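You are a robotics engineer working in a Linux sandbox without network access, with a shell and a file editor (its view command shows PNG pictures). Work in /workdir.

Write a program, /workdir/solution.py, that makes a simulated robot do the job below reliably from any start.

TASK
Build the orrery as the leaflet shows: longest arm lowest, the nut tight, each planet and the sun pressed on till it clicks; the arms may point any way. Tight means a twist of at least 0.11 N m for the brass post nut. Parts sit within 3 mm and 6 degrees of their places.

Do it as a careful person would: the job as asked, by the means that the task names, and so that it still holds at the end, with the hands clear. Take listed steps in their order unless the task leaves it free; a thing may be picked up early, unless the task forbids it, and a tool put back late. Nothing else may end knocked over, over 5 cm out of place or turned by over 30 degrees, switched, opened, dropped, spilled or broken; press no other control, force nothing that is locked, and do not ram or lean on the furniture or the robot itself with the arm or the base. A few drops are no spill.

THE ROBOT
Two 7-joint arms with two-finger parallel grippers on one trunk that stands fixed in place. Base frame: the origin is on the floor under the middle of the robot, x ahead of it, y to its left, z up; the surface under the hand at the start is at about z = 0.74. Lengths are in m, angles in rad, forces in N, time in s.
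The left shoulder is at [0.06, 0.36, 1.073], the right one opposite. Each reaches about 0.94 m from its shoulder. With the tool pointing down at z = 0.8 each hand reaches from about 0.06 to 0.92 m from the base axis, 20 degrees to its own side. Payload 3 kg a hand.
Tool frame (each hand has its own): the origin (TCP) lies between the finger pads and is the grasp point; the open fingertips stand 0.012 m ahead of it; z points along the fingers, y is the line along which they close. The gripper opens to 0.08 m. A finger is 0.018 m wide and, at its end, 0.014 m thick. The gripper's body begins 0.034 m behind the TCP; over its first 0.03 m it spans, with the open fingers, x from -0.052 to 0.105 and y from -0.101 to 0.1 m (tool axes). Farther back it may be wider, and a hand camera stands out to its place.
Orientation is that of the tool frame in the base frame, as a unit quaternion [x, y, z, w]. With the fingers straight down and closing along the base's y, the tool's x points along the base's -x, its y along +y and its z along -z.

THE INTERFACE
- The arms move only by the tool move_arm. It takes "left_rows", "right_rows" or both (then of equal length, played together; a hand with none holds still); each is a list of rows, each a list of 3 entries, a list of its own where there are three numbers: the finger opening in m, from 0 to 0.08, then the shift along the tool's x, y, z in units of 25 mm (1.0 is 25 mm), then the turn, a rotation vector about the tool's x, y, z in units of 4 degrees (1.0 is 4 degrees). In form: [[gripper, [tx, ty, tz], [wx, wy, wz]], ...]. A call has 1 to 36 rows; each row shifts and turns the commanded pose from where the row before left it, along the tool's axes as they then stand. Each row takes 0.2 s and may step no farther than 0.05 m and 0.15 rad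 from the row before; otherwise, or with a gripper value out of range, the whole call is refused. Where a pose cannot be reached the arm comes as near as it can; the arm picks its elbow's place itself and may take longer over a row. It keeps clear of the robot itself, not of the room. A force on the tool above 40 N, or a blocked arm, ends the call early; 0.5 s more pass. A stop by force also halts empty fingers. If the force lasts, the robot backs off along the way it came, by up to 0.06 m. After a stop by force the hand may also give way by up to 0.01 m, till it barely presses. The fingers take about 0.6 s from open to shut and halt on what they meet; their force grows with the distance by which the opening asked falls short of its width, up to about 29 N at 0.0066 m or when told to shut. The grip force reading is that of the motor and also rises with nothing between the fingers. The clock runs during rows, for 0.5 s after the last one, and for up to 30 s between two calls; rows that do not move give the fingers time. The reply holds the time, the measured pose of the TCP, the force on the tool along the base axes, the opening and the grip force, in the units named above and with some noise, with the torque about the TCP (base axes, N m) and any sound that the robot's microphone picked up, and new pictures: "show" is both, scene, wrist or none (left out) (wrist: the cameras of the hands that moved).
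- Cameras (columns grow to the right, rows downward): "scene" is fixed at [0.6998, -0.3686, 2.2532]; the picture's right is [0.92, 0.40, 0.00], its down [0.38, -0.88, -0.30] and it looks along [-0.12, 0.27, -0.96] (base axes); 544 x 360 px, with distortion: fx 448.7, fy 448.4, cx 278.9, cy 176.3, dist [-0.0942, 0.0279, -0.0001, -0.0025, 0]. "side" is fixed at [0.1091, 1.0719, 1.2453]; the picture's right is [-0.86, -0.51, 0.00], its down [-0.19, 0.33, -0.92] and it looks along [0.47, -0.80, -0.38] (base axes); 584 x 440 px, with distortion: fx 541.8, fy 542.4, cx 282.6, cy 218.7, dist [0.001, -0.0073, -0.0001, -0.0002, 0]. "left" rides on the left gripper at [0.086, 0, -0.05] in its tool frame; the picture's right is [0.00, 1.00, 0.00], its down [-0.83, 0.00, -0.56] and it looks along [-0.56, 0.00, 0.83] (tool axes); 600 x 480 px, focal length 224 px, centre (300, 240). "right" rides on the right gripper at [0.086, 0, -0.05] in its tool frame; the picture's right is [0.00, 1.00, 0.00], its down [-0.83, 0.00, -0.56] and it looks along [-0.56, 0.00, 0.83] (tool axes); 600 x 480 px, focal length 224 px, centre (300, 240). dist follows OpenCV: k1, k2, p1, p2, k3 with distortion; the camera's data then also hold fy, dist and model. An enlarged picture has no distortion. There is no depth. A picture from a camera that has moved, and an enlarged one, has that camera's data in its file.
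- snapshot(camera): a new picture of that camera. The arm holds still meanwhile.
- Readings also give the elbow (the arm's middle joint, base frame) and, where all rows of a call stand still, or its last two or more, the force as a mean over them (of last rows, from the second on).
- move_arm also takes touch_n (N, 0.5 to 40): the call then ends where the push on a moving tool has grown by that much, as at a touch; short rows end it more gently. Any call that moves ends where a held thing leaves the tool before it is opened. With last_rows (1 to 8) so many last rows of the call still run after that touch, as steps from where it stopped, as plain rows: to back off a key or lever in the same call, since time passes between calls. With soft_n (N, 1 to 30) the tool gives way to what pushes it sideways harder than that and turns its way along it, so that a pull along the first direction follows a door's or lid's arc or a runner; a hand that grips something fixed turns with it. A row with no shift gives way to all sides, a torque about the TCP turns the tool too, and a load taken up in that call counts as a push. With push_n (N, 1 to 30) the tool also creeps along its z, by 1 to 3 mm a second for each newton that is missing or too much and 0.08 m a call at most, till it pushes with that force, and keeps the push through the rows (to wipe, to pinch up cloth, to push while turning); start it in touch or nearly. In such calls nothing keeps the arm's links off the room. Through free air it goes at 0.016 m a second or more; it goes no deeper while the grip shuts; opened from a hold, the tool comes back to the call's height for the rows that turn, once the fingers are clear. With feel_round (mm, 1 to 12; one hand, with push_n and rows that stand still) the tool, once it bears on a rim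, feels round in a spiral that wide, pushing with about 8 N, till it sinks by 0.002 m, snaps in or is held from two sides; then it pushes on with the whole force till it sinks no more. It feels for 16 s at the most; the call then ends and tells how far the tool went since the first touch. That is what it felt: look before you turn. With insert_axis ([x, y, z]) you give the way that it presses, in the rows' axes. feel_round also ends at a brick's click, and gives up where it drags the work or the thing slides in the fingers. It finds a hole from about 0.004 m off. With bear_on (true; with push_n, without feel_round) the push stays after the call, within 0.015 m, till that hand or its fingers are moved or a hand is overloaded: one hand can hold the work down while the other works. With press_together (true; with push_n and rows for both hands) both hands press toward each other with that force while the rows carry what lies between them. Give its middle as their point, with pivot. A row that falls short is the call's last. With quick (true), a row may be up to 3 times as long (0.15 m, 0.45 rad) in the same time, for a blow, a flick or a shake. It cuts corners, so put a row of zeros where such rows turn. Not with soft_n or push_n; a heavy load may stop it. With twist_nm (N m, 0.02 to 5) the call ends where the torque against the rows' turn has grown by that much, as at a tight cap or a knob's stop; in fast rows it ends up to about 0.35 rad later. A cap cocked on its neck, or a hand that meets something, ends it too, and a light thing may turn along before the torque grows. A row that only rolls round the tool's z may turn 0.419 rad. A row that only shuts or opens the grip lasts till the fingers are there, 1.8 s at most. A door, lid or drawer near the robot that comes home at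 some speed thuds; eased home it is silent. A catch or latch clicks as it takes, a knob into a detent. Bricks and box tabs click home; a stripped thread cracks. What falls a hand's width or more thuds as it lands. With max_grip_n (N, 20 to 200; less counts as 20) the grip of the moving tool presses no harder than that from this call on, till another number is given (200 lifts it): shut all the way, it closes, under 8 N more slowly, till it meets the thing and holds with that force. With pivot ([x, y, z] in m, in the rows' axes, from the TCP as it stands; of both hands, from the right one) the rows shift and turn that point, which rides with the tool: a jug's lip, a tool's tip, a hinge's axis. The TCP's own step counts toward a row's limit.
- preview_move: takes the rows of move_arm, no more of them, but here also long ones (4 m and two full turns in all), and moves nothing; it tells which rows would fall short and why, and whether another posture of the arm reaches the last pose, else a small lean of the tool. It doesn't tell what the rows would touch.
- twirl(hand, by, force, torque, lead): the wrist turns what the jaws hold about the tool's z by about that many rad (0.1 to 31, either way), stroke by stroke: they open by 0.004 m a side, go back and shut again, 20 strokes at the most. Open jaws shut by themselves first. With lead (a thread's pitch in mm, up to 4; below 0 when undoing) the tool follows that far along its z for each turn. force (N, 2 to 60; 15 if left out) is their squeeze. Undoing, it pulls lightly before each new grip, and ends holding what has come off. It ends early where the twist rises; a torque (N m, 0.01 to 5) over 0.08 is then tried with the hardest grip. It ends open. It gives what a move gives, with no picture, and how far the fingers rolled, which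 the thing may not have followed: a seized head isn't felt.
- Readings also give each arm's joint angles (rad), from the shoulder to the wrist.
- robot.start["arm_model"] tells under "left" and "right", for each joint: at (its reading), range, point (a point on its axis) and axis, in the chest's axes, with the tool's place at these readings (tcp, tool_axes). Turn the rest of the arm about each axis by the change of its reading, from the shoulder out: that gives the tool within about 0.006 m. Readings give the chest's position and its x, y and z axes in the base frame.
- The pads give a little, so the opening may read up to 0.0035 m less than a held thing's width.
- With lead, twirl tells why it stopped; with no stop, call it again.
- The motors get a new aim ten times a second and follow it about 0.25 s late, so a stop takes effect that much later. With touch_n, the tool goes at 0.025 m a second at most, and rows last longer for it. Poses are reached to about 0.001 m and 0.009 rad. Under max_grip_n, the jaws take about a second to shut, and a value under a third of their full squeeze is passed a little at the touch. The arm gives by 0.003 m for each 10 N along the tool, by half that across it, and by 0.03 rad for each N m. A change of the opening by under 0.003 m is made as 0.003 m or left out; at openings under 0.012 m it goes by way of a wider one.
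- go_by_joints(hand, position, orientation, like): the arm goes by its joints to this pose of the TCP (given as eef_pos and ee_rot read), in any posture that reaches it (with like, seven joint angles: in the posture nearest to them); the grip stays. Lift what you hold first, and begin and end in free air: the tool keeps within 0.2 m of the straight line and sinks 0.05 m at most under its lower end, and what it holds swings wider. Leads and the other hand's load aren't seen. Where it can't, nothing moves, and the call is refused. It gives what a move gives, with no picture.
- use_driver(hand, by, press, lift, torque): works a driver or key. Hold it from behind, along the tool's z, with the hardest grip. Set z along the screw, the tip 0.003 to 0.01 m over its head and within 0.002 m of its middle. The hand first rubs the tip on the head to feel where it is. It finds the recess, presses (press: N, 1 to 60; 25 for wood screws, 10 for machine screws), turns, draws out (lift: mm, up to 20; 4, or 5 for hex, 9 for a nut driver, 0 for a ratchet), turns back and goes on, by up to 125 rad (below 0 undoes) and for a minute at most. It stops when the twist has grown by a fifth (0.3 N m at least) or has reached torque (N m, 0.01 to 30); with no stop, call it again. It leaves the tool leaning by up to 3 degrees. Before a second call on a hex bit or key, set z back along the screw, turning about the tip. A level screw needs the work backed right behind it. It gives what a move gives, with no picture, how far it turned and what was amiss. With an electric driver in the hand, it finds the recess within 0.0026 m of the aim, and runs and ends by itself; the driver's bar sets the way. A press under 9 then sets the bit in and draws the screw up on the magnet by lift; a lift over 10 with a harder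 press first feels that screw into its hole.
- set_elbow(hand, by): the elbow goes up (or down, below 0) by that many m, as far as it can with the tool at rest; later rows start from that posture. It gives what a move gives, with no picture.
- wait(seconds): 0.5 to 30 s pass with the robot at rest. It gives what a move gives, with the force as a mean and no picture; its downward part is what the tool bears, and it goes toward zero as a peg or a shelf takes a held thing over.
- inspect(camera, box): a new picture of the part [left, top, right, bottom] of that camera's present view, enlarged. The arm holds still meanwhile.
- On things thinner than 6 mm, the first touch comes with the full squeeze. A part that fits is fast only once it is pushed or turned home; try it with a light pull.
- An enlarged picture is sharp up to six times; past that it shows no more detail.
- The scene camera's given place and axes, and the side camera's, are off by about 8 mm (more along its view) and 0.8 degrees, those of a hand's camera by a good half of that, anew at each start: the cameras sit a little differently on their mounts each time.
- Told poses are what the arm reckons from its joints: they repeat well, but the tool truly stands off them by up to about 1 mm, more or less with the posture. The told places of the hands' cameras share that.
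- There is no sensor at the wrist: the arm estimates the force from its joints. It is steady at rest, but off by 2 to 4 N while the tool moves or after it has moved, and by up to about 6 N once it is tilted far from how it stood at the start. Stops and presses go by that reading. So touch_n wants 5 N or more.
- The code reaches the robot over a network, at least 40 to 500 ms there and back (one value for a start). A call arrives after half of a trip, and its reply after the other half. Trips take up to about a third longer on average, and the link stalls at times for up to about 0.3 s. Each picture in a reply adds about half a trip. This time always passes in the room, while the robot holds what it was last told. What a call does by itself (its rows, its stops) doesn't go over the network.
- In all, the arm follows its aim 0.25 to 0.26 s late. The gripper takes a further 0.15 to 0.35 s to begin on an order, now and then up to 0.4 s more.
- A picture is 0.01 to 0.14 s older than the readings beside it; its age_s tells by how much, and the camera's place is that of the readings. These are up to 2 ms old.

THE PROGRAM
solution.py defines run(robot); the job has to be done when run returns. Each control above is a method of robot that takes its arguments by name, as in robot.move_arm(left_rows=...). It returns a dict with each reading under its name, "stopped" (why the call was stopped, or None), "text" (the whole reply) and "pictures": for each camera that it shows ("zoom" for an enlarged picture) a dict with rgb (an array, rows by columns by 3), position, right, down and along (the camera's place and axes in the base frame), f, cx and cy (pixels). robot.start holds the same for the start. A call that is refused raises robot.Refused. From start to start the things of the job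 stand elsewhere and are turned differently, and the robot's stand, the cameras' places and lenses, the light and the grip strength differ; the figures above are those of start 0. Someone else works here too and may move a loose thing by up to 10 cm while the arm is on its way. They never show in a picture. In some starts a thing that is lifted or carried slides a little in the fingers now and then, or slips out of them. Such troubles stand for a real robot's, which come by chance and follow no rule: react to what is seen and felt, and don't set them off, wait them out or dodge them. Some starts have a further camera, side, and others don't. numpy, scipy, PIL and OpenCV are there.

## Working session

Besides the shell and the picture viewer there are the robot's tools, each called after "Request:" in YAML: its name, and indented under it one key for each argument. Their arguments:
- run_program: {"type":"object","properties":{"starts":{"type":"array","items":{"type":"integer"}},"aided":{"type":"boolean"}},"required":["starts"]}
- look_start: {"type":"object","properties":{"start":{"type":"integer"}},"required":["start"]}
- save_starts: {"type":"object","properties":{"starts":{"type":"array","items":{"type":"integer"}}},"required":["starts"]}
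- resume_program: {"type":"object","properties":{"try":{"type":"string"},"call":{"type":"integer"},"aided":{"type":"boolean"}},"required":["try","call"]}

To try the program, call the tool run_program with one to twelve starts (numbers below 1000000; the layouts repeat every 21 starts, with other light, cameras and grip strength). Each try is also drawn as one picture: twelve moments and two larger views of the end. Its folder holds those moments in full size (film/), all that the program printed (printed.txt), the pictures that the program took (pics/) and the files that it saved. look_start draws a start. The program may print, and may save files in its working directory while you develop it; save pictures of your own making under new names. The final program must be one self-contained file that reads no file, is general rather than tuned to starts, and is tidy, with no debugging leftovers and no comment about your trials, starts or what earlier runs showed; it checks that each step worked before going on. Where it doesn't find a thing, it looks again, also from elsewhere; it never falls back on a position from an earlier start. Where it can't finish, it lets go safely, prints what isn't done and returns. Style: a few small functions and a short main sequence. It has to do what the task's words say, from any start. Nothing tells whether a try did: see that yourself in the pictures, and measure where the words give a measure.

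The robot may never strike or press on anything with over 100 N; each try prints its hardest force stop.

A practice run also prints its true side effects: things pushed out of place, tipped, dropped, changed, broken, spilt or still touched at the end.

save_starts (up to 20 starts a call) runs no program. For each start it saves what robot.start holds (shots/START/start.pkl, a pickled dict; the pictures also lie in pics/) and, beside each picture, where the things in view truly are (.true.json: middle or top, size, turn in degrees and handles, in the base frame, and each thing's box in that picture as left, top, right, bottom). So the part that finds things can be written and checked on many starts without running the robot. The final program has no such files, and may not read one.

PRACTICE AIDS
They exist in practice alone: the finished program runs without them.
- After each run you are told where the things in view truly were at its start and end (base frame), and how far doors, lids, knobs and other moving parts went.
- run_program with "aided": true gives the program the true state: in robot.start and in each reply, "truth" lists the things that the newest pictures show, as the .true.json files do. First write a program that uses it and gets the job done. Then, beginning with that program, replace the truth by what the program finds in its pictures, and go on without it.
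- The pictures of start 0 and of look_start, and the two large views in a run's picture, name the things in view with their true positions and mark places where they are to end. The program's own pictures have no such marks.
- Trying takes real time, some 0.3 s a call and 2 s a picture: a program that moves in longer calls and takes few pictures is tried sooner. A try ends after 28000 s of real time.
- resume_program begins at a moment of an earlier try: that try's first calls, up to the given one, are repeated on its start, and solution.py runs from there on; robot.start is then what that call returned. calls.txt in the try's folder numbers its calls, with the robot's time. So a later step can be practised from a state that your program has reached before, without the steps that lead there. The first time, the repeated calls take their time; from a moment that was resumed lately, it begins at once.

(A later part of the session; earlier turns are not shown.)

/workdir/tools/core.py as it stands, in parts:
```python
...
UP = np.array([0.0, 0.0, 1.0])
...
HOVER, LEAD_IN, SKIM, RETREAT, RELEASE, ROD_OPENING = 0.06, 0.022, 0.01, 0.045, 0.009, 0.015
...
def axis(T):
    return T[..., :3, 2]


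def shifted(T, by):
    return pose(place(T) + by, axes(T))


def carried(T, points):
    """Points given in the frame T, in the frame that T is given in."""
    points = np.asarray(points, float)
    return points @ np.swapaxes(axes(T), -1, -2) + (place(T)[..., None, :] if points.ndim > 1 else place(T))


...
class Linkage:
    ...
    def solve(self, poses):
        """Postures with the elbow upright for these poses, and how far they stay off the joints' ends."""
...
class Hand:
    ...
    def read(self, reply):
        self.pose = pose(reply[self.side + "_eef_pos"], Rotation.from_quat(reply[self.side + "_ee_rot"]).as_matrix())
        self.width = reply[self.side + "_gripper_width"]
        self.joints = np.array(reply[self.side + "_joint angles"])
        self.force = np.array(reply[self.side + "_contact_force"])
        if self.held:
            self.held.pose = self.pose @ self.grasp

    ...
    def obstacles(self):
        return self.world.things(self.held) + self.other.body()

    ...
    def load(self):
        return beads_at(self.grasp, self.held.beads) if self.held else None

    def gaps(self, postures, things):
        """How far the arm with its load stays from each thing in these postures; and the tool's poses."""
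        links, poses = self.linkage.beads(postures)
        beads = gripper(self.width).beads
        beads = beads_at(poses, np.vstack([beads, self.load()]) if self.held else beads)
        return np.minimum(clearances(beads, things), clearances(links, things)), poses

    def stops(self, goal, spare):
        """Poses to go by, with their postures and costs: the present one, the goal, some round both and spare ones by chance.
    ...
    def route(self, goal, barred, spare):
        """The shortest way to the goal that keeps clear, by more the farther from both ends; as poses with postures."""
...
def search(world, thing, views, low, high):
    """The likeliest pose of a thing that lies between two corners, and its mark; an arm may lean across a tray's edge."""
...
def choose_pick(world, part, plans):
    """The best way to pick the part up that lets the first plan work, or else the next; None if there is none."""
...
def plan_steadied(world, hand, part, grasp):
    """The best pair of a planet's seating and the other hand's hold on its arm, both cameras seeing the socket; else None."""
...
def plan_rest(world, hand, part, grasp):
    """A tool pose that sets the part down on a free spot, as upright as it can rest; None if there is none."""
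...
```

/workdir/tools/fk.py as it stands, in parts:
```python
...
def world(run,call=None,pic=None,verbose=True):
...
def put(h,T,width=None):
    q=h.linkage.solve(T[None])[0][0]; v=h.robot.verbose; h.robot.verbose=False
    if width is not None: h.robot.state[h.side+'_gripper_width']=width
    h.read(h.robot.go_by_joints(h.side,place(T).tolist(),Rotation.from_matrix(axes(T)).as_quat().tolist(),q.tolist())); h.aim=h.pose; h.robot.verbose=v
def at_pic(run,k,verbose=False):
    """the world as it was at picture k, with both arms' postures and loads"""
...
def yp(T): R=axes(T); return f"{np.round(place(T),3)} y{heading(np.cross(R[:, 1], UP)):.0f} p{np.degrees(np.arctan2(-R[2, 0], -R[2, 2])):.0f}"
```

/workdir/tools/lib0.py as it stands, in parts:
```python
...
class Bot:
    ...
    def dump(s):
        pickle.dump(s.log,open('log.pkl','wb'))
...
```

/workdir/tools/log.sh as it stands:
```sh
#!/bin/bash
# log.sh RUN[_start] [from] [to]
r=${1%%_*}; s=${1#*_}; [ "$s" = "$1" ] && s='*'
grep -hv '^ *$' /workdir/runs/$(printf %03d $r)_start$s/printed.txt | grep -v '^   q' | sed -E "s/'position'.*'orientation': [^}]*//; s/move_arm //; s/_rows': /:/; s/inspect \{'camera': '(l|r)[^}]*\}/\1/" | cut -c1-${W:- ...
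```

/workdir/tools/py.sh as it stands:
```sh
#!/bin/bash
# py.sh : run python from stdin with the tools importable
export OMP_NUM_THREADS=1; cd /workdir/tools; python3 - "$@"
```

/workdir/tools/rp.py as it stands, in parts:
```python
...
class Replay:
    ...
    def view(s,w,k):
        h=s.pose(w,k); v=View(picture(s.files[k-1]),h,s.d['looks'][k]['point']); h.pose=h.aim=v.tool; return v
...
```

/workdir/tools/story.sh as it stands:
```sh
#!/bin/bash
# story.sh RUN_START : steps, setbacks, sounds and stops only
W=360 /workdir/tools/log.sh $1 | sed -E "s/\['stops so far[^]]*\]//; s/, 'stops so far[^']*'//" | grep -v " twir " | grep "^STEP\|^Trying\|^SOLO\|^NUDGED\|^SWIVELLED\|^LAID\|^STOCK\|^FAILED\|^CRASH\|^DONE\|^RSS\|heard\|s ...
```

```bash
cd /workdir && cat tools/span.sh && C=130 tools/span.sh 65_124 249 320 | head -90
```

```text
#!/bin/bash
# span.sh RUN from to : compact log between two call numbers (with pic numbers)
W=260 /workdir/tools/log.sh $1 | awk -v a=$2 -v b=$3 '/^#[0-9]/{n=substr($1,2)+0} n>=a&&n<=b' | sed -E "s/\{.touch_n.: ([0-9]+)\}/T\1/; s/ t=[0-9]+//; s/  +/ /g; s/, /,/g; s/\b0\.([0-9]{3})[0-9]?/.\1/g; s/ go_b/ go/; s/ move / /; s/ F \[[^]]*\]//; s/REFUSED.*/REFUSED/; s/^#[0-9]+ (pic[0-9]+) (.).*/\1\2/; s/Trying again: /!/; s/ w [0-9.]+//" | cut -c1-${C:-110} | tr '\n' ';' | sed 's/ ;/;/g'; echo
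pic68l;seated .000 [-0.4 1.2 0.9] 2.6 w0.90;STEP saturn arm at call 249;#250 L go [.688,.058,.992] y-143 p1 cpu2;#251 L go [.734,.132,.981] y-94 p-11;#252 L go [.767,.205,.976] y-47 p-5;#253 L go [.789,.272,.972] y3 p16;#254 L go [.798,.333,.967] y45 p30;pic69l;#256 L go [.812,.385,.967] y24 p19;#257 L go [.821,.426,.966] y-2 p9;#258 L go [.828,.458,.971] y-30 p9;#259 L go [.837,.481,.984] y-60 p20;pic70l;close saturn arm True 0.92 [.863 0.49 .739] 0;#261 L [.837,.482,.983] y-60 p20 cpu5;#262 L go [.901,.330,.890] y-47 p22;#263 L T9 [.901,.330,.829] y-47 p22;#264 L [.901,.330,.829] y-47 p22;#265 L T12 [.901,.329,.888] y-47 p22;#266 L go [.856,.302,.957] y-40 p16 cpu5 ['stopped (left hand): the held thing left the tool; the commanded pose is now the measur;!the saturn arm has left the fingers.;#267 L go [.765,.441,1.1134] y-45 p20;pic71l;#269 L go [.764,.388,1.0965] y-10 p9;#270 L go [.763,.338,1.09] y26 p14;#271 L go [.765,.286,1.0968] y60 p30;pic72l;close saturn arm False 0.38 [0.79 .459 .878] 7;#273 L go [.773,.410,1.0706] y85 p6 cpu4;#274 L go [.773,.519,1.0726] y105 p-20;pic73l;#276 L go [.739,.404,1.0268] y88 p8;#277 L go [.683,.272,1.0021] y60 p30;pic74l;#279 L go [.737,.221,.927] y45 p30 cpu3;pic75l;#281 L go [.760,.264,.932] y20 p18;#282 L go [.776,.298,.936] y-11 p5;#283 L go [.790,.324,.942] y-42 p1;#284 L go [.805,.343,.954] y-75 p10;pic76l;close saturn arm True 0.75 [.834 .391 .752] 91;#286 L [.805,.343,.954] y-75 p10 cpu7;#287 L go [.813,.350,.904] y-17 p10;#288 L go [.821,.365,.859] y53 p-20;#289 L go [.828,.388,.815] y111 p-45;#290 L T9 [.829,.388,.756] y111 p-45;#291 L [.829,.388,.756] y111 p-45;#292 L T12 [.829,.388,.816] y111 p-45;!the left hand finds no clear way to [.668 .216 .818].;!the left hand finds no clear way to [.698 .216 .818].;!the left hand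 finds no clear way to [.578 .216 .818].;!the left hand finds no clear way to [.698 .186 .818].;!the left hand finds no clear way to [.698 .156 .818].;!the left hand finds no clear way to [.668 .216 .818].;!the left hand finds no clear way to [.668 .216 .818].;!the left hand finds no clear way to [.698 .216 .818].;!the left hand finds no clear way to [.668 .186 .818].;!the left hand finds no clear way to [.668 .216 .818].;!the left hand finds no clear way to [.668 .216 .818].;#293 L go [.833,.392,.900] y145 p-40 cpu105;#294 L go [.867,.478,.898] y121 p-47;#295 L go [.743,.420,.840] y105 p-61;#296 L go [.698,.185,.818] y105 p-47;#297 L T9 [.697,.185,.757] y105 p-47;#298 L [.697,.185,.757] y105 p-47;#299 L [.689,.217,.788] y105 p-47;LAID;#300 L go [.710,.177,.833] y50 p-32;#301 L go [.721,.152,.873] y-24 p9;#302 L go [.726,.146,.908] y-84 p26;#303 L go [.734,.155,.948] y-135 p20;pic77l;#305 L go [.716,.138,.947] y-93 p7;#306 L go [.695,.120,0.95] y-50 p-2;#307 L go [.669,.099,.954] y-9 p2;#308 L go [.639,.076,.958] y30 p10;pic78l;close saturn arm True 0.90 [.703 .187 .751] 90;#310 L [.639,.076,.958] y30 p10 cpu11;#311 L go [.679,.011,.814] y14 p9;#312 L T9 [.679,.011,.753] y14 p9;#313 L [.679,.011,.753] y14 p9;#314 L T12 [.679,.011,.814] y14 p9;#315 L go [.679,.011,.904] y14 p9;#316 L go [.684,.110,.856] y-8 p7;#317 L go [.668,.215,.817] y-30 p7;#318 L T9 [.667,.215,.757] y-30 p7;#319 L [.667,.215,.757] y-30 p7;#320 L [.662,.218,.802] y-30 p7;LAID;RSS 390 CPU 343;FAILED Failed('the saturn arm would not go on');
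```

View /workdir/runs/065_start124/film.png

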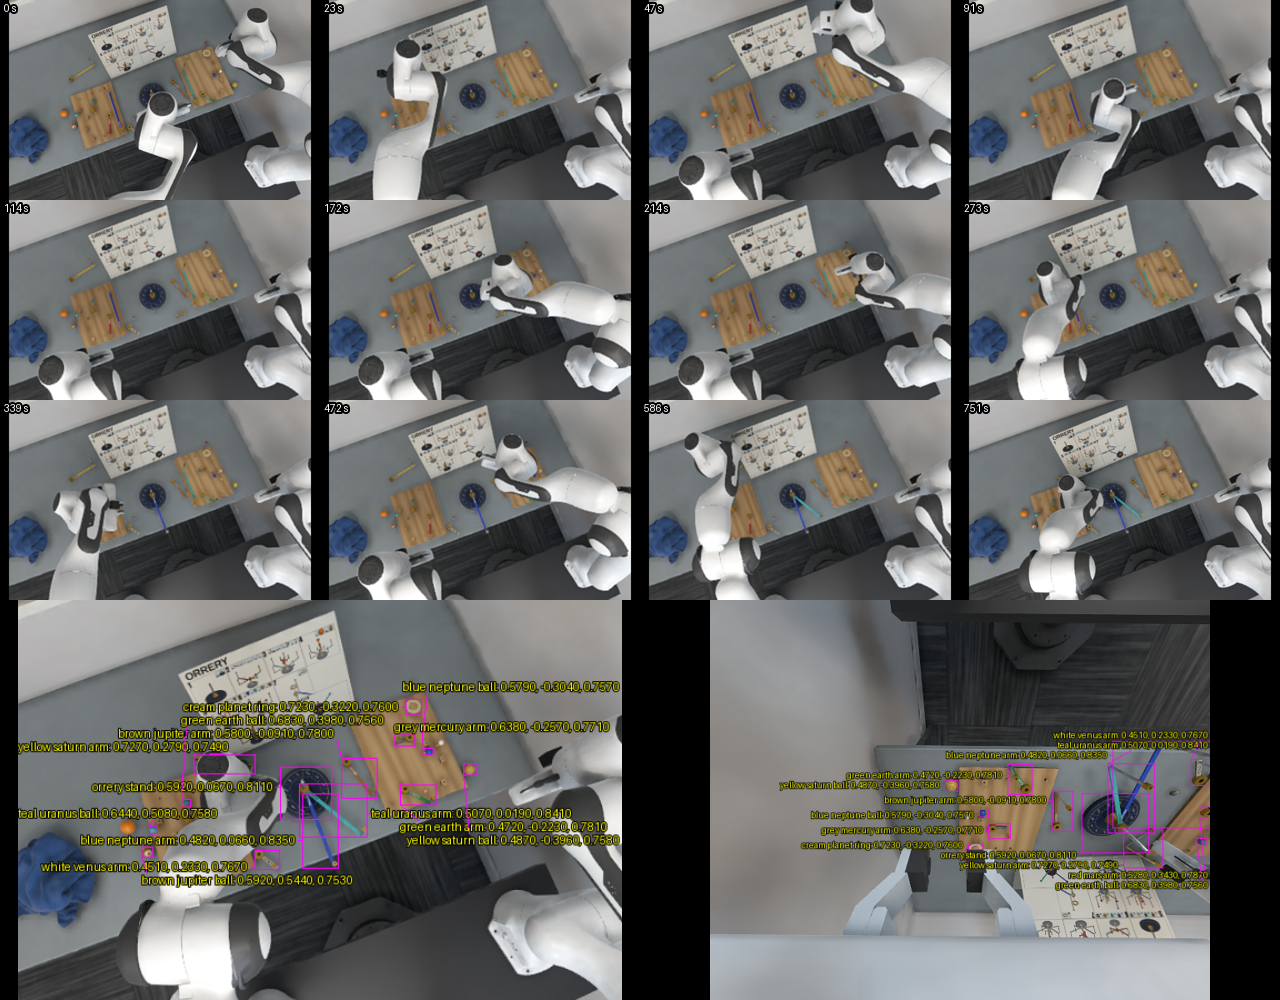

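```bash
cd /workdir && cat tools/rp.py | head -60; sed -n 286,300p runs/065_start124/calls.txt | cut -c1-400
```

```text
"""replay: R=Replay('39_1'); w=R.world(pic); v=R.view(w,pic)"""
from sv import *
class Replay:
    def __init__(s,run):
        s.run=run; s.d=pickle.load(open(rundir(run)+'/log.pkl','rb')); s.files=[f for f in pics(run) if f.endswith('zoom.png')]; s.truth=s.d['truth']; s.files=s.files[-max(s.d['looks']):]
    def world(s,k):
        w=World(Stub(s.d['start'])); e=s.d['looks'][k]; d=e['state']
        for n,(T,f) in d['parts'].items(): w.parts[n].pose=None if T is None else np.array(T); w.parts[n].fitted=f
        for p,T in zip(w.props,d['props']): p.pose=T
        w.corner=np.array(d['corner']); w.room=make_room(*w.corner[:2]); w.unseen=[]; w.truth=s.truth
        for h in w.hands: h.mount,h.cast=np.array(d['mount'][h.side]),np.array(d['cast'][h.side])
        for side,name,grasp in e['held']:
            h=getattr(w,side); h.held,h.grasp=w.parts[name],grasp
        s.pose(w,k); return w
    def pose(s,w,k):
        e=s.d['looks'][k]; h=getattr(w,e['side']); (h.joints,h.width),(h.other.joints,h.other.width)=e['own'],e['other']
        for g in w.hands: g.pose=g.aim=g.linkage.forward(g.joints[None])[2][0]
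        return h
    def view(s,w,k):
        h=s.pose(w,k); v=View(picture(s.files[k-1]),h,s.d['looks'][k]['point']); h.pose=h.aim=v.tool; return v
def show(ims,cols,scale=1,labels=None): montage(ims,cols,'/workdir/view/a.png',scale,labels=labels)
286 635.0 s move_arm
287 637.3 s go_by_joints
288 639.5 s go_by_joints
289 641.7 s go_by_joints
290 645.1 s move_arm
291 646.8 s move_arm
292 650.2 s move_arm
293 682.0 s go_by_joints
294 684.1 s go_by_joints
295 686.0 s go_by_joints
296 687.9 s go_by_joints
297 691.3 s move_arm
298 693.0 s move_arm
299 694.7 s move_arm
300 698.4 s go_by_joints
```

```bash
cd /workdir && tools/story.sh 65_106 | sed 's/.*|saturn [0-9]/|saturn /' ; tools/story.sh 65_111 | sed 's/.*|mercury [0-9]/|mercury /'
```

```text
|saturn 159 @1183R thud !saturn has left fingers. !fingers did not get saturn. SWIVELLED earth arm 9 True 2x LAID |jupiter 1365 LAID SWIVELLED neptune arm 34 True SWIVELLED saturn arm -30 True SWIVELLED mercury arm -40 True !left hand finds no clear way to [ 0.5   -0.005  0.863]. !left hand finds no clear way to [ 0.501 -0.003  0.859]. !left hand finds no clear way to [ 0.501 -0.004  0.866]. LAID SWIVELLED earth arm 13 True LAID !left hand finds no clear way to [ 0.5   -0.002  0.86 ]. !left hand finds no clear way to [ 0.501 -0.003  0.859]. !left hand finds no clear way to [ 0.499 -0.003  0.857]. LAID SOLO !jupiter did not click. SOLO @1637L stopped !jupiter is caught. |ring 1646 DONE at call 1750 |swiveltest 1750 45 SWIVELLED neptune arm 45 True SWIVELLED neptune arm -43 True SWIVELLED saturn arm 15 False SWIVELLED saturn arm -15 False SWIVELLED uranus arm 10 True SWIVELLED jupiter arm -9 True SWIVELLED mars arm 8 True SWIVELLED earth arm 14 True 3x SWIVELLED mercury arm -9 True RSS 385 CPU 722 
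|mercury 96 SOLO |neptune 961 @992R thud !neptune has left fingers. @993L thud !neptune is nowhere to be seen. SWIVELLED neptune arm -15 True SWIVELLED uranus arm 17 True SWIVELLED jupiter arm 9 True SWIVELLED earth arm 11 True !neptune is nowhere to be seen. RSS 583 CPU 529 FAILED Missing('the neptune is nowhere to be seen') 
```

```bash
cd /workdir && C=130 tools/span.sh 65_111 961 996; echo; C=100 tools/span.sh 65_106 1365 1646 | cut -c1-9000
```

```text
pic249l;seated -.000 [-0.1 0.1 -0.2] 0.3 w0.91;STEP neptune at call 961;#962 R go [.473,-.361,1.029] y-5 p11;#963 R go [.521,-.254,.901] y-0 p20;pic250r;#965 R go [.544,-.274,.899] y35 p9;#966 R go [.559,-.281,.898] y73 p-2;#967 R go [.566,-.277,.899] y111 p-0;#968 R go [.570,-.260,.905] y150 p10;pic251r;close neptune True 0.80 [ .556 -.256 0.76 ] 64;#970 L go [.497,.222,1.0905] y-137 p17 cpu4;#971 L go [.449,.288,1.1227] y-90 p3;#972 L go [.395,.340,1.1315] y-45 p-4;#973 L go [.340,.380,1.1199] y0 p0;#974 R [.570,-.260,.905] y150 p10;#975 R go [.572,-.231,.887] y86 p18;#976 R go [.575,-.223,.871] y19 p11;#977 R go [.572,-.233,0.85] y-58 p-19;#978 R go [.556,-.256,.825] y-125 p-33;#979 R T9 [.556,-.255,.764] y-125 p-33;#980 R [.555,-.256,.764] y-125 p-33;#981 R T12 [.556,-.256,.825] y-125 p-33;#982 R go [.532,-.251,.810] y-125 p-17;#983 L [.340,.379,1.1199] y-0 p0;#984 L go [.335,.292,.982] y-90 p-59;#985 L go [.240,.077,.890] y165 p-93;#986 L go [.240,.077,.851] y165 p-93;pic252l;#988 R go [.532,-.251,.960] y-125 p-17;#989 R go [.512,-.185,.951] y-68 p-14;#990 R go [.483,-.122,.944] y-10 p-9;#991 R go [.445,-.065,.938] y50 p3;#992 R go [.411,-.026,.934] y95 p14 ['heard: thud','stopped (right hand): the held thing left the tool; the commanded pose is now;!the neptune has left the fingers.;#993 L go [.240,.077,.891]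 y165 p-93 ['heard: thud'];#994 L go [.335,.295,.985] y-90 p-60;#995 L go [.340,.380,1.1204] y0 p-0;#996 R go [.425,-.057,1.0719] y120 p20;

pic319l;seated -.000 [-0.4 -0.8 -0.3] 1.4 w0.80;STEP jupiter at call 1365;#1366 L go [.513,.299,.904] y-75 p20;pic320l;#1368 L go [.512,.283,.905] y-42 p10;#1369 L go [.512,0.27,.905] y-8 p1;#1370 L go [.513,.256,.906] y26 p2;#1371 L go [.516,.243,.909] y60 p10;pic321l;close jupiter True 0.73 [.521 .259 .756] 56;#1373 L [.516,.243,.909] y60 p10 cpu7;#1374 L go [.520,.256,.916] y19 p2;#1375 L go [.522,.264,.926] y-23 p-7;#1376 L go [.522,.267,.937] y-65 p-6;#1377 L go [.521,.265,.951] y-109 p8;#1378 L go [.521,.259,.968] y-153 p22;#1379 L go [.521,.259,.818] y-153 p22;#1380 L T9 [.520,.259,.758] y-153 p22;#1381 L [.520,.259,.758] y-153 p22;#1382 L T12 [.520,.259,.818] y-153 p22;#1383 L go [.521,0.26,1.0487] y-152 p22 cpu4;#1384 L go [.612,.078,.977] y-137 p19;#1385 L go [.610,-.122,.868] y-120 p20;#1386 L go [.610,-.122,.829] y-120 p20;#1387 L T9 [.609,-.122,.767] y-120 p20;#1388 L [.609,-.122,.768] y-120 p20;#1389 L [.617,-.108,.810] y-120 p20;LAID;#1390 L [.618,-.108,.810] y-120 p20;#1391 L go [.617,-.109,.960] y-120 p19;#1392 L go [.576,.103,.979] y-81 p7;#1393 L go [.436,.277,.947] y-44 p0;#1394 L T9 [.436,.276,.887] y-45 p-0;#1395 L T9 [.374,.149,.888] y-9 p-0;#1396 L [.375,.155,.887] y-10 p0;#1397 L [.374,.155,.948] y-10 p0;#1398 L go [.546,.131,1.0649] y-15 p10;pic322l;dial [.601 .115] [-179,-153,180,-144,145,-165,-11,144];SWIVELLED neptune arm 34 True;#1400 L [.546,.130,1.065] y-15 p10 cpu5;#1401 L go [.514,.104,1.0256] y-65 p5;#1402 L go [.478,.084,.988] y-114 p-0;#1403 L go [.439,.069,.953] y-164 p-0;#1404 L T9 [.439,.069,.893] y-164 p-0;#1405 L T9 [.440,.164,.893] y163 p0;#1406 L [.438,.158,.893] y166 p0;#1407 L [.438,.158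,.953] y166 p0;#1408 L go [.564,.118,1.0168] y165 p5;#1409 L go [.655,.100,1.0652] y165 p10;pic323l;dial [.601 .115] [-180,-153,145,-143,145,-163,-11,-170];SWIVELLED saturn arm -30 True;#1411 L [.655,.100,1.0652] y165 p10 cpu5;#1412 L go [.627,.084,1.0139] y-153 p3;#1413 L go [.585,.078,.965] y-112 p-0;#1414 L T9 [.585,.078,.905] y-112 p-0;#1415 L T9 [.562,.106,.905] y-167 p-0;#1416 L [.564,.101,.904] y-158 p-0;#1417 L [.563,.100,.965] y-159 p-0;#1418 L go [.655,0.13,1.0652] y-165 p10;pic324l;dial [.601 .115] [-179,-153,145,-143,145,-163,-11,145];SWIVELLED mercury arm -40 True;#1420 L go [.570,.243,1.1406] y-110 p4 cpu3;#1421 L go [.454,.328,1.159] y-55 p-0;#1422 L go [.339,.380,1.1201] y0 p0;#1423 R go [.505,-.304,1.0555] y-5 p11;#1424 R go [.570,-.120,.911] y-0 p20;pic325r;#1426 R go [.596,-.137,.911] y31 p11;#1427 R go [.611,-.145,.911] y65 p1;#1428 R go [.620,-.143,.912] y99 p1;#1429 R go [.624,-.132,.917] y135 p10;pic326r;close jupiter True 0.66 [ 0.61 -.122 .766] 53;#1431 R [.625,-.132,.916] y135 p10 cpu5;#1432 R go [.609,-.122,.828] y-161 p-11;#1433 R T9 [.609,-.122,.768] y-161 p-11;#1434 R [.609,-.122,.768] y-161 p-11;#1435 R T12 [.609,-.122,.828] y-161 p-11;#1436 R go [.632,-.251,.809] y154 p-11;#1437 L [.340,0.38,1.1201] y-0 p-0;!the left hand finds no clear way to [ 0.5 -.005 .863].;#1438 L go [.467,.278,1.1203] y8 p5;#1439 L go [.546,.102,1.0658] y15 p10;pic327l;dial [.601 .115] [-179,-153,146,-143,145,-163,-8,144];#1441 L [.546,.101,1.0647] y15 p10 cpu3;!the left hand finds no clear way to [ .501 -.003 .859].;#1442 L go [.572,.066,1.065] y60 p10;pic328l;dial [.601 .115] [-178,-153,144,-143,144,-163,-11,143];#1444 L [.572,.066,1.0651] y60 p10 cpu3;!the left hand finds no clear way to [ .501 -.004 .866].;#1445 L go [.572,.066,1.0651] y60 p10;pic329l;dial [.601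 .115] [-180,-153,144,-143,144,-163,-11,144];#1447 L go [.483,.269,1.1355] y31 p4 cpu3;#1448 L go [.339,.379,1.1207] y-0 p-0;#1449 R go [.639,-.121,.828] y-180 p-15;#1450 R T9 [0.64,-.122,.767] y180 p-15;#1451 R [.639,-.122,.767] y180 p-15;#1452 R [.628,-.122,.811] y180 p-15;LAID;#1453 R [.628,-.122,.811] y180 p-15;#1454 R go [.627,-.122,.901] y180 p-15;#1455 R go [.524,.134,.961] y166 p-0;#1456 R T9 [.523,.135,.901] y166 p-0;#1457 R T9 [.521,.108,.900] y-174 p0;#1458 R [.521,.114,.900] y-179 p-0;#1459 R [.521,.114,.961] y-179 p-0;#1460 R go [.538,-.093,1.0759] y121 p-2;#1461 R go [.461,-.273,1.1303] y60 p-2;#1462 R go [.340,-.380,1.1195] y0 p-0;#1463 L go [.550,.116,1.0883] y0 p24;pic330l;dial [.601 .115] [-179,-153,145,-143,149,-152,-4,151];SWIVELLED earth arm 13 True;#1465 L go [.339,.380,1.1198] y-0 p-0 cpu2;#1466 R go [.517,-.304,1.0616] y-4 p11;#1467 R go [.602,-.121,.912] y-0 p20;pic331r;#1469 R go [.621,-.123,0.91] y40 p12;#1470 R go [.636,-.123,.906] y83 p0;#1471 R go [.649,-.121,.903] y125 p-7;#1472 R go [.660,-.116,.899] y167 p-7;#1473 R go [.668,-.108,.895] y-150 p-4;pic332r;close jupiter True 0.68 [ .639 -.122 .763] 68;#1475 R [.668,-.108,.895] y-150 p-4 cpu5;#1476 R go [.670,-.130,.860] y-169 p-14;#1477 R go [.638,-.121,.826] y179 p-22;#1478 R T9 [.638,-.122,.766] y179 p-22;#1479 R [.638,-.122,.765] y179 p-22;#1480 R T12 [.638,-.122,.825] y179 p-22;#1481 R go [.700,-.032,.818] y165 p-12;#1482 R T9 [.699,-.031,.759] y165 p-12;#1483 R [.699,-.031,.758] y165 p-12;#1484 R [.691,-0.03,.803] y165 p-12;LAID;#1485 R go [.752,-.046,.879] y165 p6;pic333r;#1487 R go [.743,-.041,.885] y122 p1;#1488 R go [.733,-.036,.891] y80 p-3;#1489 R go [.721,-.031,.897] y38 p-2;#1490 R go [.707,-.026,.903] y-4 p5;#1491 R go [.692,-.021,.908] y-45 p10;pic334r;close jupiter True 0.76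 [ .696 -0.03 .757] 79;#1493 R [.692,-.021,.908] y-45 p10 cpu5;#1494 R go [.705,-.034,.888] y4 p14;#1495 R go [.711,-.039,.867] y56 p1;#1496 R go [.707,-.037,.845] y114 p-22;#1497 R go [.695,-.030,.819] y163 p-33;#1498 R T9 [.695,-.029,.759] y163 p-33;#1499 R [.695,-.029,.759] y163 p-33;#1500 R T12 [.695,-.030,.819] y163 p-33;#1501 R go [.633,-.251,.810] y118 p-33;#1502 L [.340,.379,1.1197] y-0 p-0;!the left hand finds no clear way to [ 0.5 -.002 0.86 ].;#1503 L go [.467,.278,1.1209] y8 p5;#1504 L go [.547,.101,1.0648] y15 p10;pic335l;dial [.601 .115] [-179,-153,146,-143,145,-156,-4,151];#1506 L [.547,.101,1.0648] y15 p10 cpu3;!the left hand finds no clear way to [ .501 -.003 .859].;#1507 L go [.552,.086,1.0651] y30 p10;pic336l;dial [.601 .115] [-179,-153,144,-143,146,-156,-5,150];#1509 L [.552,.086,1.0651] y30 p10 cpu3;!the left hand finds no clear way to [ .499 -.003 .857].;#1510 L go [.552,.102,1.0887] y15 p24;pic337l;dial [.601 .115] [-179,-153,145,-143,145,-156,-4,151];#1512 L go [.472,.291,1.127] y11 p12 cpu2;#1513 L go [.339,.380,1.1199] y-0 p0;#1514 R go [.579,-.152,.828] y120 p-12;#1515 R T9 [.580,-.152,.768] y120 p-12;#1516 R [.580,-.152,.768] y120 p-12;#1517 R [.575,-.144,.811] y120 p-12;LAID;#1518 R go [.613,-.165,.855] y147 p-0;#1519 R go [.625,-.154,.913] y180 p20;pic338r;#1521 R go [.610,-.156,.908] y139 p11;#1522 R go [.595,-.158,.904] y97 p0;#1523 R go [.576,-.160,.899] y55 p-5;#1524 R go [.555,-.162,.896] y15 p-4;pic339r;close jupiter True 0.65 [ 0.58 -.151 .766] 56;#1526 R [.555,-.162,.896] y15 p-4 cpu5;#1527 R go [.569,-.162,.862] y67 p-11;#1528 R go [.579,-.151,.828] y120 p-22;#1529 R T9 [.580,-.150,.768] y120 p-22;#1530 R [.580,-.150,.768] y120 p-22;#1531 R T12 [.579,-.150,.828] y120 p-22;SOLO;#1532 R go [.538,-.062,.873] y113 p3;#1533 R go [.498,.039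,.941] y109 p33;#1534 L go [.409,.299,1.1144] y-43 p5;#1535 L go [.479,.208,1.0865] y-89 p31;#1536 L go [.540,.112,1.0301] y-120 p54;pic340r;pic341l;held 0.8 [ 1.1 -2.5 -3.1];base 0.90;miss* [-4.1 -2.51 22.2 ] 2.7 w0.82 [1.7 0.1 2.7];#1539 R [.499,.041,.929] y109 p35 cpu3;#1540 R [.497,.043,.920] y109 p35;pic342r;pic343l;miss [-0.83 -0.04 1.52] 0.7 w0.74;#1543 R [.499,.042,.930] y109 p35;#1544 R [.498,.043,.921] y109 p35;pic344r;pic345l;miss [ 0.59 -0.04 1.96] 0.5 w0.73;#1547 R [.499,.042,.930] y109 p35;#1548 R [.497,.043,.921] y109 p35;pic346r;pic347l;miss [0.32 0.06 1.94] 0.6 w0.72;#1551 R [.497,.043,.919] y109 p35;#1552 R [.497,.043,.918] y109 p35;#1553 R [.497,.043,.917] y109 p35;#1554 R [.498,.043,.917] y109 p35;#1555 R [.498,.042,.916] y109 p35;#1556 R [.497,.042,.915] y109 p35;#1557 R [.497,.042,.914] y109 p35;#1558 R [.497,.042,.914] y109 p35;#1559 R [.496,.042,.913] y109 p35;#1560 R [.496,.041,.912] y109 p35;#1561 R [.496,.041,.912] y109 p35;#1562 R [.496,.041,.911] y109 p35;#1563 R [.495,.041,.910] y109 p35;#1564 R [.495,.040,.910] y109 p35;#1565 R [.495,.040,.909] y109 p35;#1566 R [.495,.040,.909] y109 p36;#1567 R [.495,.040,.909] y109 p36;#1568 R [.495,.039,.908] y109 p36;#1569 R [.493,.040,.940] y109 p35;!the jupiter did not click.;#1570 R go [.492,.040,.980] y109 p35;#1571 R go [.632,-.251,.960] y109 p35;#1572 R go [.632,-.251,.810] y109 p36;#1573 L go [.641,.156,1.0646] y-135 p10;pic348l;dial [.601 .115] [180,-154,144,-144,145,-164,-9,149];SOLO;#1575 L go [.554,.254,1.1313] y-90 p5 cpu4;#1576 L go [.445,.331,1.1492] y-45 p1;#1577 L go [.339,.380,1.1196] y0 p0;#1578 R go [.493,.041,.938] y127 p34;#1579 L go [.410,.293,1.1035] y-41 p8;#1580 L go [.470,.203,1.0664] y-78 p26;#1581 L go [.514,.114,1.0021] y-105 p40;pic349r;pic350l;held 1.4 [-1.6 1.6 -0.8];base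 0.97;miss* [-0.95 2.95 18.38] 3.9 w0.87 [-0.1 2.9 1.9];#1584 R [.497,.044,.931] y127 p32 cpu3;#1585 R [.497,.044,.922] y127 p32;pic351
```

```bash
cd /workdir && tools/py.sh <<'E'
from fk import *
import core
w=at_pic('65_124',76); w.setbacks=1
part=w.parts['saturn arm']
e=w.d['looks'][77]['state']
print(np.round(part.pose,3))
# approximate true pose from the close look
from rp import Replay
R=Replay('65_124'); w2=R.world(76); views=[R.view(w2,75),R.view(w2,76)]; p2=w2.parts['saturn arm']
anchor = carried(p2.pose, p2.solids[0].centre)
T, mark = search(w2, p2, views, anchor - 0.022, anchor + 0.022); print(mark, np.round(T,3)); part.pose=T
pickle.dump(T,open('/tmp/T124.pkl','wb'))
ch=choose_pick(w,part,[plan_watched,plan_rest]); h,T,op=ch; print(h.side,yp(T),op)
put(h,T,0.011); h.held,h.grasp=part,inv(T)@part.pose; put(h,shifted(T,HOVER*UP))
for k in range(3):
    g=plan_rest(w,h,part,h.grasp)[0]; goal=shifted(g,HOVER*UP); print(yp(goal))
    things=h.obstacles(); stops,q,c=h.stops(goal,0); print(np.round(q[:2],2),c[:2])
    gp=h.gaps(q[:2],things)[0]; print([(t.name,np.round(x,4)) for t,x in zip(things,gp) if x.min()<0.02])
    print([len(h.route(goal,[],s)) for s in (0,30,60)])
E
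```

```text
[[ 0.362 -0.001 -0.932  0.833]
 [-0.932 -0.028 -0.362  0.39 ]
 [-0.026  1.    -0.011  0.752]
 [ 0.     0.     0.     1.   ]]
0.7541515817769439 [[ 0.36  -0.001 -0.933  0.834]
 [-0.932 -0.03  -0.36   0.391]
 [-0.027  1.    -0.012  0.752]
 [ 0.     0.     0.     1.   ]]
left [0.829 0.389 0.756] y111 p-45 0.019999999999999997
[0.668 0.216 0.818] y120 p-46
[[-0.17  1.01  0.    1.25  1.    0.97  1.13]
 [ 0.16  0.57  0.    2.03  1.65  0.6   0.78]] [0. 0.]
[('leaflet', array([-0.0039,  0.03  ]))]
[0, 0, 0]
[0.668 0.216 0.818] y120 p-46
[[-0.17  1.01  0.    1.25  1.    0.97  1.13]
 [ 0.16  0.57  0.    2.03  1.65  0.6   0.78]] [0. 0.]
[('leaflet', array([-0.0039,  0.03  ]))]
[0, 0, 0]
[0.668 0.216 0.818] y120 p-46
[[-0.17  1.01  0.    1.25  1.    0.97  1.13]
 [ 0.16  0.57  0.    2.03  1.65  0.6   0.78]] [0. 0.]
[('leaflet', array([-0.0039,  0.03  ]))]
[0, 0, 0]
```

```bash
cd /workdir && tools/py.sh <<'E'
from fk import *
import core
w=at_pic('65_106',327); w.setbacks=1
h=w.right; part=h.held; print(part.name)
put(w.left,w.left.home)
for k in range(3):
    goal,hold=plan_steadied(w,h,part,h.grasp); g=shifted(hold,-RETREAT*axis(hold)); print(yp(goal),yp(g))
    L=w.left; put(L,L.home,0.015); things=L.obstacles(); stops,q,c=L.stops(g,0)
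    for back in (0,0.02,0.04,0.07,0.1):
        for name,d in (('back',-axis(g)),('up',UP)):
            qq,room=L.linkage.solve(shifted(g,back*d)[None]); gp=L.gaps(qq,things)[0][:,0]
            print('  ',name,back,round(room[0],2),[(t.name,round(x,4)) for t,x in zip(things,gp) if x<0.02])
    print(np.round(q[:2],2),[len(L.route(g,[],s)) for s in (0,30,60)])
    break
E
```

```text
jupiter
[0.498 0.04  0.908] y-161 p38 [ 0.5   -0.005  0.863] y-90 p-91
   back 0 0.28 [('arm', np.float64(-0.0615)), ('gripper', np.float64(0.0133))]
   up 0 0.28 [('arm', np.float64(-0.0615)), ('gripper', np.float64(0.0133))]
   back 0.02 -0.01 [('arm', np.float64(-0.0496)), ('gripper', np.float64(0.0124))]
   up 0.02 0.33 [('arm', np.float64(-0.0765)), ('gripper', np.float64(0.0106))]
   back 0.04 -1.0 [('arm', np.float64(-0.0428))]
   up 0.04 0.37 [('arm', np.float64(-0.0876)), ('gripper', np.float64(0.0129))]
   back 0.07 -1.0 [('arm', np.float64(-0.0398))]
   up 0.07 0.42 [('arm', np.float64(-0.092)), ('gripper', np.float64(0.0073))]
   back 0.1 -1.0 [('arm', np.float64(-0.0293))]
   up 0.1 0.45 [('arm', np.float64(-0.0885)), ('gripper', np.float64(0.0051))]
[[-0.07 -0.91  0.    2.71  0.    1.35 -0.07]
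 [ 0.98  1.3   0.    0.88 -0.88  2.33 -0.62]] [0, 0, 0]
```

```bash
cd /workdir && grep -l "no clear way" runs/0{56,64,65}_*/printed.txt | while read f; do echo "$f $(grep -c 'no clear way' $f)"; done; grep -h "Trying again" runs/0{56,64,65}_*/printed.txt | sed -E 's/\[.*\]//; s/(neptune|uranus|saturn|jupiter|mars|earth|venus|mercury) arm/ARM/; s/(neptune|uranus|saturn|jupiter|mars|earth|venus|mercury)/BALL/; s/(left|right) (hand|arm)/H/' | sort | uniq -c | sort -rn
```

```text
runs/056_start15/printed.txt 4
runs/056_start18/printed.txt 12
runs/056_start42/printed.txt 1
runs/064_start65/printed.txt 5
runs/064_start87/printed.txt 2
runs/065_start106/printed.txt 6
runs/065_start124/printed.txt 11
     53 Trying again: no hand gets at the BALL.
     41 Trying again: the H finds no clear way to .
     20 Trying again: the BALL did not click.
     17 Trying again: no camera gets a view of .
     15 Trying again: the BALL has left the fingers.
     13 Trying again: the H finds no room.
     13 Trying again: the ARM is not where it was.
      9 Trying again: the ARM has left the fingers.
      6 Trying again: the BALL has turned too far in the fingers.
      5 Trying again: the fingers did not get the ARM.
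      4 Trying again: the BALL is nowhere to be seen.
      3 Trying again: the right camera finds no clear view of .
      3 Trying again: the nut has turned too far in the fingers.
      3 Trying again: the fingers did not get the BALL.
      3 Trying again: the ARM cannot be lined up.
      2 Trying again: the nut does not slide on.
      2 Trying again: the left camera finds no clear view of .
      2 Trying again: the H does not go to .
      2 Trying again: the BALL is caught.
      2 Trying again: the BALL cannot be lined up.
      2 Trying again: the ARM is nowhere to be seen.
      2 Trying again: no hand can pick up the ring.
      1 Trying again: the stand is not where it was.
      1 Trying again: the ring has turned too far in the fingers.
      1 Trying again: the nut has left the fingers.
      1 Trying again: the nut cannot be made out in the fingers.
      1 Trying again: the nut cannot be lined up.
      1 Trying again: the fingers did not get the nut.
      1 Trying again: the H was stopped: stopped (left hand): the force on the tool passed its limit at 45 N (the readings are from after the stop); the commanded pose is now the measured one.
      1 Trying again: the BALL is not where it was.
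      1 Trying again: the ARM has turned too far in the fingers.
      1 Trying again: the ARM does not slide on.
```

```bash
cd /workdir && tools/py.sh <<'E'
import re,glob,pickle,numpy as np
for f in sorted(glob.glob('/workdir/runs/0[56][4-6]_*/printed.txt')):
    L=open(f).read().split('\n')
    try: d=pickle.load(open(f.replace('printed.txt','log.pkl'),'rb'))
    except Exception: continue
    if not d['states']: continue
    front=d['states'][min(d['states'])]['corner'][0]
    for i,l in enumerate(L):
        m=re.match(r'Trying again: the (.*) has left the fingers',l)
        if not m or 'arm' in m.group(1): continue
        name=m.group(1); prev=[x for x in L[max(0,i-3):i] if re.match(r'#\d+ t=',x)]
        P=[np.array([float(v) for v in re.findall(r'\[([-\d., ]+)\] y',x)[0].split(',')]) for x in prev]
        nxt=next((x for x in L[i:] if x.startswith('close '+name+' True') or x.startswith('STEP') or x.startswith('FAILED')),'')
        q=re.findall(r'\[([-\d. ]+)\]',nxt); q=np.array([float(v) for v in q[0].split()]) if q and nxt.startswith('close') else None
        print(f[14:26].rstrip('/p'),name,'edge %.2f'%(P[-1][0]-front),'h %.2f'%(P[-1][2]-.74),'leg',np.round(P[-1]-P[-2],2) if len(P)>1 else '', 'rolled',None if q is None else np.round(q[:2]-P[-1][:2],2))
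E
```

```text
054_start3 mercury edge 0.24 h 0.07 leg [ 0.05 -0.12 -0.01] rolled None
055_start12 neptune edge 0.40 h 0.08 leg [-0.    0.    0.06] rolled None
055_start13 saturn edge 0.08 h 0.11 leg [-0.16  0.52 -0.04] rolled None
055_start25 mars edge 0.19 h 0.03 leg [ 0.    0.   -0.05] rolled None
055_start25 mars edge 0.19 h 0.06 leg [ 0.   -0.   -0.03] rolled None
056_start18 mars edge 0.19 h 0.08 leg [-0.    0.    0.06] rolled [-0.01  0.01]
056_start18 earth edge 0.05 h 0.39 leg  rolled [0.04 0.27]
056_start18 jupiter edge 0.22 h 0.20 leg [0.1  0.2  0.09] rolled [ 0.14 -0.32]
064_start48 uranus edge 0.16 h 0.28 leg [-0.05 -0.05  0.05] rolled [-0.03 -0.1 ]
064_start50 uranus edge 0.20 h 0.10 leg [ 0.23 -0.15 -0.01] rolled [0.27 0.06]
064_start55 earth edge 0.16 h 0.23 leg [-0.02 -0.17 -0.01] rolled [0.11 0.  ]
064_start65 neptune edge -0.07 h 0.22 leg [-0.02 -0.06 -0.16] rolled [ 0.4  -0.47]
064_start67 venus edge 0.24 h 0.12 leg [-0.    0.08  0.03] rolled [ 0.14 -0.16]
064_start67 saturn edge 0.20 h 0.25 leg [-0.02  0.1  -0.02] rolled None
064_start87 neptune edge 0.32 h 0.19 leg [ 0.1   0.19 -0.04] rolled [-0.   0.2]
065_start106 saturn edge 0.24 h 0.18 leg [-0.    0.16  0.02] rolled [-0.03  0.1 ]
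065_start109 earth edge 0.25 h 0.07 leg [ 0.01  0.1  -0.  ] rolled [ 0.12 -0.07]
065_start111 neptune edge 0.12 h 0.19 leg [-0.03  0.04 -0.  ] rolled None
065_start113 earth edge 0.32 h 0.11 leg [-0.06 -0.45 -0.06] rolled [0.02 0.11]
065_start114 nut edge 0.20 h 0.11 leg [ 0.02 -0.08  0.03] rolled [-0.04  0.07]
065_start114 venus edge 0.28 h 0.11 leg [ 0.01  0.38 -0.02] rolled [-0.07 -0.12]
```

```bash
cd /workdir && C=100 tools/span.sh 65_106 1585 1646 | cut -c1-4000; echo; n=$(grep "STEP jupiter at" runs/065_start108/printed.txt | awk '{print $NF}'); m=$(grep "STEP ring at" runs/065_start108/printed.txt | awk '{print $NF}'); C=100 tools/span.sh 65_108 $((n+30)) $m | cut -c1-5000
```

```text
#1585 R [.497,.044,.922] y127 p32;pic351r;pic352l;miss [1.37 0.77 2.6 ] 0.0 w0.88;#1588 R [.499,.042,.931] y127 p32;#1589 R [.498,.044,.922] y127 p32;pic353r;pic354l;miss [ 0.77 -0.39 2.07] 0.1 w0.86;#1592 R [.499,.041,.931] y127 p32;#1593 R [.497,.043,.922] y127 p32;pic355r;pic356l;miss [0.02 0.51 2.62] 0.2 w0.88;#1596 R [.499,.041,.931] y127 p33;#1597 R [.498,.043,.922] y127 p33;pic357r;pic358l;miss [-0.11 0.15 1.75] 0.4 w0.87;#1600 R [.498,.043,.920] y127 p33;#1601 R [.498,.043,.918] y127 p33;#1602 R [.498,.042,.917] y127 p33;#1603 R [.498,.042,.917] y127 p33;#1604 R [.498,.042,.915] y127 p33;#1605 R [.497,.042,.915] y128 p33;#1606 R [.498,.041,.913] y127 p33;#1607 R [.497,.041,.912] y127 p33;#1608 R [.497,.041,.911] y127 p33;#1609 R [.497,.041,.910] y127 p33;#1610 R [.497,.041,.909] y127 p33;#1611 R [.497,.041,.907] y127 p33 ['heard: snap'];#1612 R [.498,.042,.911] y127 p33;#1613 R [.497,.042,.910] y127 p33;#1614 R [.510,.022,.950] y127 p33;#1615 R go [.499,-.128,1.0541] y91 p21;#1616 R go [.434,-.268,1.1089] y46 p6;#1617 R go [.339,-.380,1.1202] y-0 p-0;#1618 L go [.547,.141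,1.0268] y-92 p24;#1619 L go [.586,.170,1.0649] y-75 p10;pic359l;dial [.601 .115] [180,-154,143,-143,143,-166,-11,147];#1621 L go [.560,.147,1.0335] y-98 p22 cpu3;#1622 L go [.541,.114,1.0209] y-120 p40;pic360l;#1624 L go [.573,-.009,.996] y150 p26;pic361l;seated .005 [-0.5 -0.1 5.6] 1.4 w0.73;#1626 L go [.539,.031,1.0509] y165 p20;pic362l;#1628 L go [.527,.034,1.0531] y-145 p7;#1629 L go [.510,.042,1.0552] y-95 p3;#1630 L go [.487,.053,1.0566] y-45 p10;pic363l;close jupiter True 0.74 [.498 .042 .907] 14;#1632 L [.486,.053,1.0562] y-45 p10 cpu6;#1633 L go [.491,.046,1.0118] y-77 p13;#1634 L go [.497,.042,.969] y-107 p22;#1635 L T9 [.497,.042,.909] y-107 p22;#1636 L [.497,.042,.909] y-107 p22;#1637 L T12 [.498,.044,.917] y-106 p22 ["stopped in row 1 (left hand): the force on the tool changed;#1638 L T9 [.496,.043,.911] y-107 p22;#1639 L [.496,.043,.910] y-107 p22;#1640 L [.504,.062,.951] y-107 p22;!the jupiter is caught.;#1641 L go [.601,.172,1.0654] y-90 p10;pic364l;dial [.600 .115 ] [180,-155,144,-144,143,-165,-11,148];#1643 L go [.495,.148,.987] y-90 p36 cpu2;pic365l;#1645 L go [.583,.064,1.0039] y-165 p26;pic366l;seated .000 [-0.4 0.5 0.1] 1.2 w0.87;STEP ring at call 1646;

pic301l;pic302r;miss [-0.56 -0.47 2.48] 0.3 w0.89;#1255 L [.446,-.019,.925] y-115 p21;#1256 L [.448,-.017,.916] y-115 p21;pic303l;pic304r;miss [ 0.12 -0.13 2.33] 0.4 w0.90;#1259 R [.454,-.038,.856] y-74 p-90;#1260 R [.449,-.018,.856] y-74 p-90;#1261 R [.449,-.019,.856] y-74 p-90;pic305l;pic306r;miss [-0.02 0.49 2.84] 0.6 w0.88;#1264 L [.446,-.018,.924] y-115 p21;#1265 L [.448,-.017,.915] y-115 p22;pic307l;pic308r;miss [-0.52 0.26 2.14] 0.2 w0.89;#1268 L [.446,-.018,.924] y-115 p21;#1269 L [.448,-.017,.915] y-115 p22;pic309l;pic310r;miss [-0.14 0.45 1.84] 0.4 w0.87;#1272 L [.445,-.018,.924] y-115 p22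;#1273 L [.447,-.017,.915] y-115 p22;pic311l;pic312r;miss [0.45 0.1 2.44] 0.4 w0.90;#1276 L [.447,-.017,.913] y-115 p22;#1277 L [.447,-.017,.912] y-115 p22;#1278 L [.447,-.017,.911] y-115 p22;#1279 L [.447,-.017,.911] y-115 p22;#1280 L [.447,-.017,.910] y-115 p22;#1281 L [.447,-.017,.909] y-115 p22;#1282 L [.448,-.017,.908] y-115 p22;#1283 L [.447,-.017,.908] y-115 p22;#1284 L [.447,-.017,.907] y-115 p22;#1285 L [.447,-.017,.906] y-115 p22;#1286 L [.447,-.017,.905] y-115 p22;#1287 L [.447,-.017,.904] y-115 p22;#1288 L [.447,-.018,.903] y-115 p22 ['heard: snap'];#1289 L [.448,-.016,.905] y-115 p22;#1290 L [.447,-.017,.905] y-115 p22;#1291 L [.446,.001,.947] y-115 p22;#1292 R [.449,-.018,.857] y-74 p-90;#1293 R [.461,-.062,.857] y-74 p-90;#1294 R go [.404,-.201,1.0186] y-33 p-47;#1295 R go [.339,-.379,1.1204] y-0 p0;#1296 L go [.583,.097,1.0652] y-120 p10;pic313l;dial [.554 .048] [-165,-152,158,-147,158,-151,3,157];#1298 L go [.480,.271,1.134] y-60 p3 cpu2;#1299 L go [0.34,.380,1.1201] y0 p-0;#1300 R go [.417,-.242,1.0719] y-7 p13;#1301 R go [.353,-.021,.998] y-0 p26;pic314r;#1303 R go [.378,-.047,1.0009] y20 p15;#1304 R go [.398,-.066,1.0075] y43 p9;#1305 R go [.418,-0.08,1.0188] y67 p16;#1306 R go [.443,-.089,1.0372] y90 p30;pic315r;seated .010 [-0.8 -1.2 10.8] 2.9 w0.68;#1308 R go [.447,-.089,1.0428] y90 p30;pic316r;#1310 R go [.437,-.064,1.0437] y63 p18;#1311 R go [.431,-.046,1.0449] y32 p4;#1312 R go [.430,-.029,1.0495] y2 p2;#1313 R go [.432,-.012,1.0579] y-30 p10;pic317r;close jupiter True 0.58 [ .447 -0.02 .908] 13;#1315 R go [.433,-.235,1.1126] y-16 p4 cpu11;#1316 R go [.339,-.380,1.1203] y0 p0;#1317 L [0.34,.379,1.1201] y0 p-0;#1318 L go [.421,.279,1.1092] y-65 p-1;#1319 L go [.465,.138,1.0603] y-129 p5;#1320 L go [.447,-.020,.970] y168 p11;#1321 L T9 [.447,-.020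,.910] y168 p11;#1322 L [.447,-.020,.910] y168 p11;#1323 L T12 [.449,-.016,.919] y168 p11 ["stopped in row 2 (left hand): the force on the tool changed;#1324 L T9 [.446,-.018,.912] y168 p11;#1325 L [.446,-.019,.911] y168 p11;#1326 L [.457,-.019,.955] y168 p11;!the jupiter is caught.;#1327 L go [.609,.034,1.0654] y165 p10;pic318l;dial [.553 .048] [-165,-152,157,-148,157,-152,1,158];#1329 L go [.574,.152,1.1287] y-146 p6 cpu2;#1330 L go [.507,.253,1.1593] y-97 p1;#1331 L go [.423,.329,1.1552] y-48 p-1;#1332 L go [0.34,.381,1.12] y0 p0;#1333 R go [.417,-.240,1.0728] y-6 p13;#1334 R go [.351,-.017,1.001] y-0 p26;pic319r;#1336 R go [.375,-.053,.996] y21 p12;#1337 R go [.392,-.079,.996] y44 p7;#1338 R go [.411,-.095,1.0056] y69 p20;#1339 R go [.442,-.110,1.0253] y90 p40;pic320r;seated -.000 [ 2.5 0.9 -0.3] 7.2 w0.78;STEP ring at call 1340;
```

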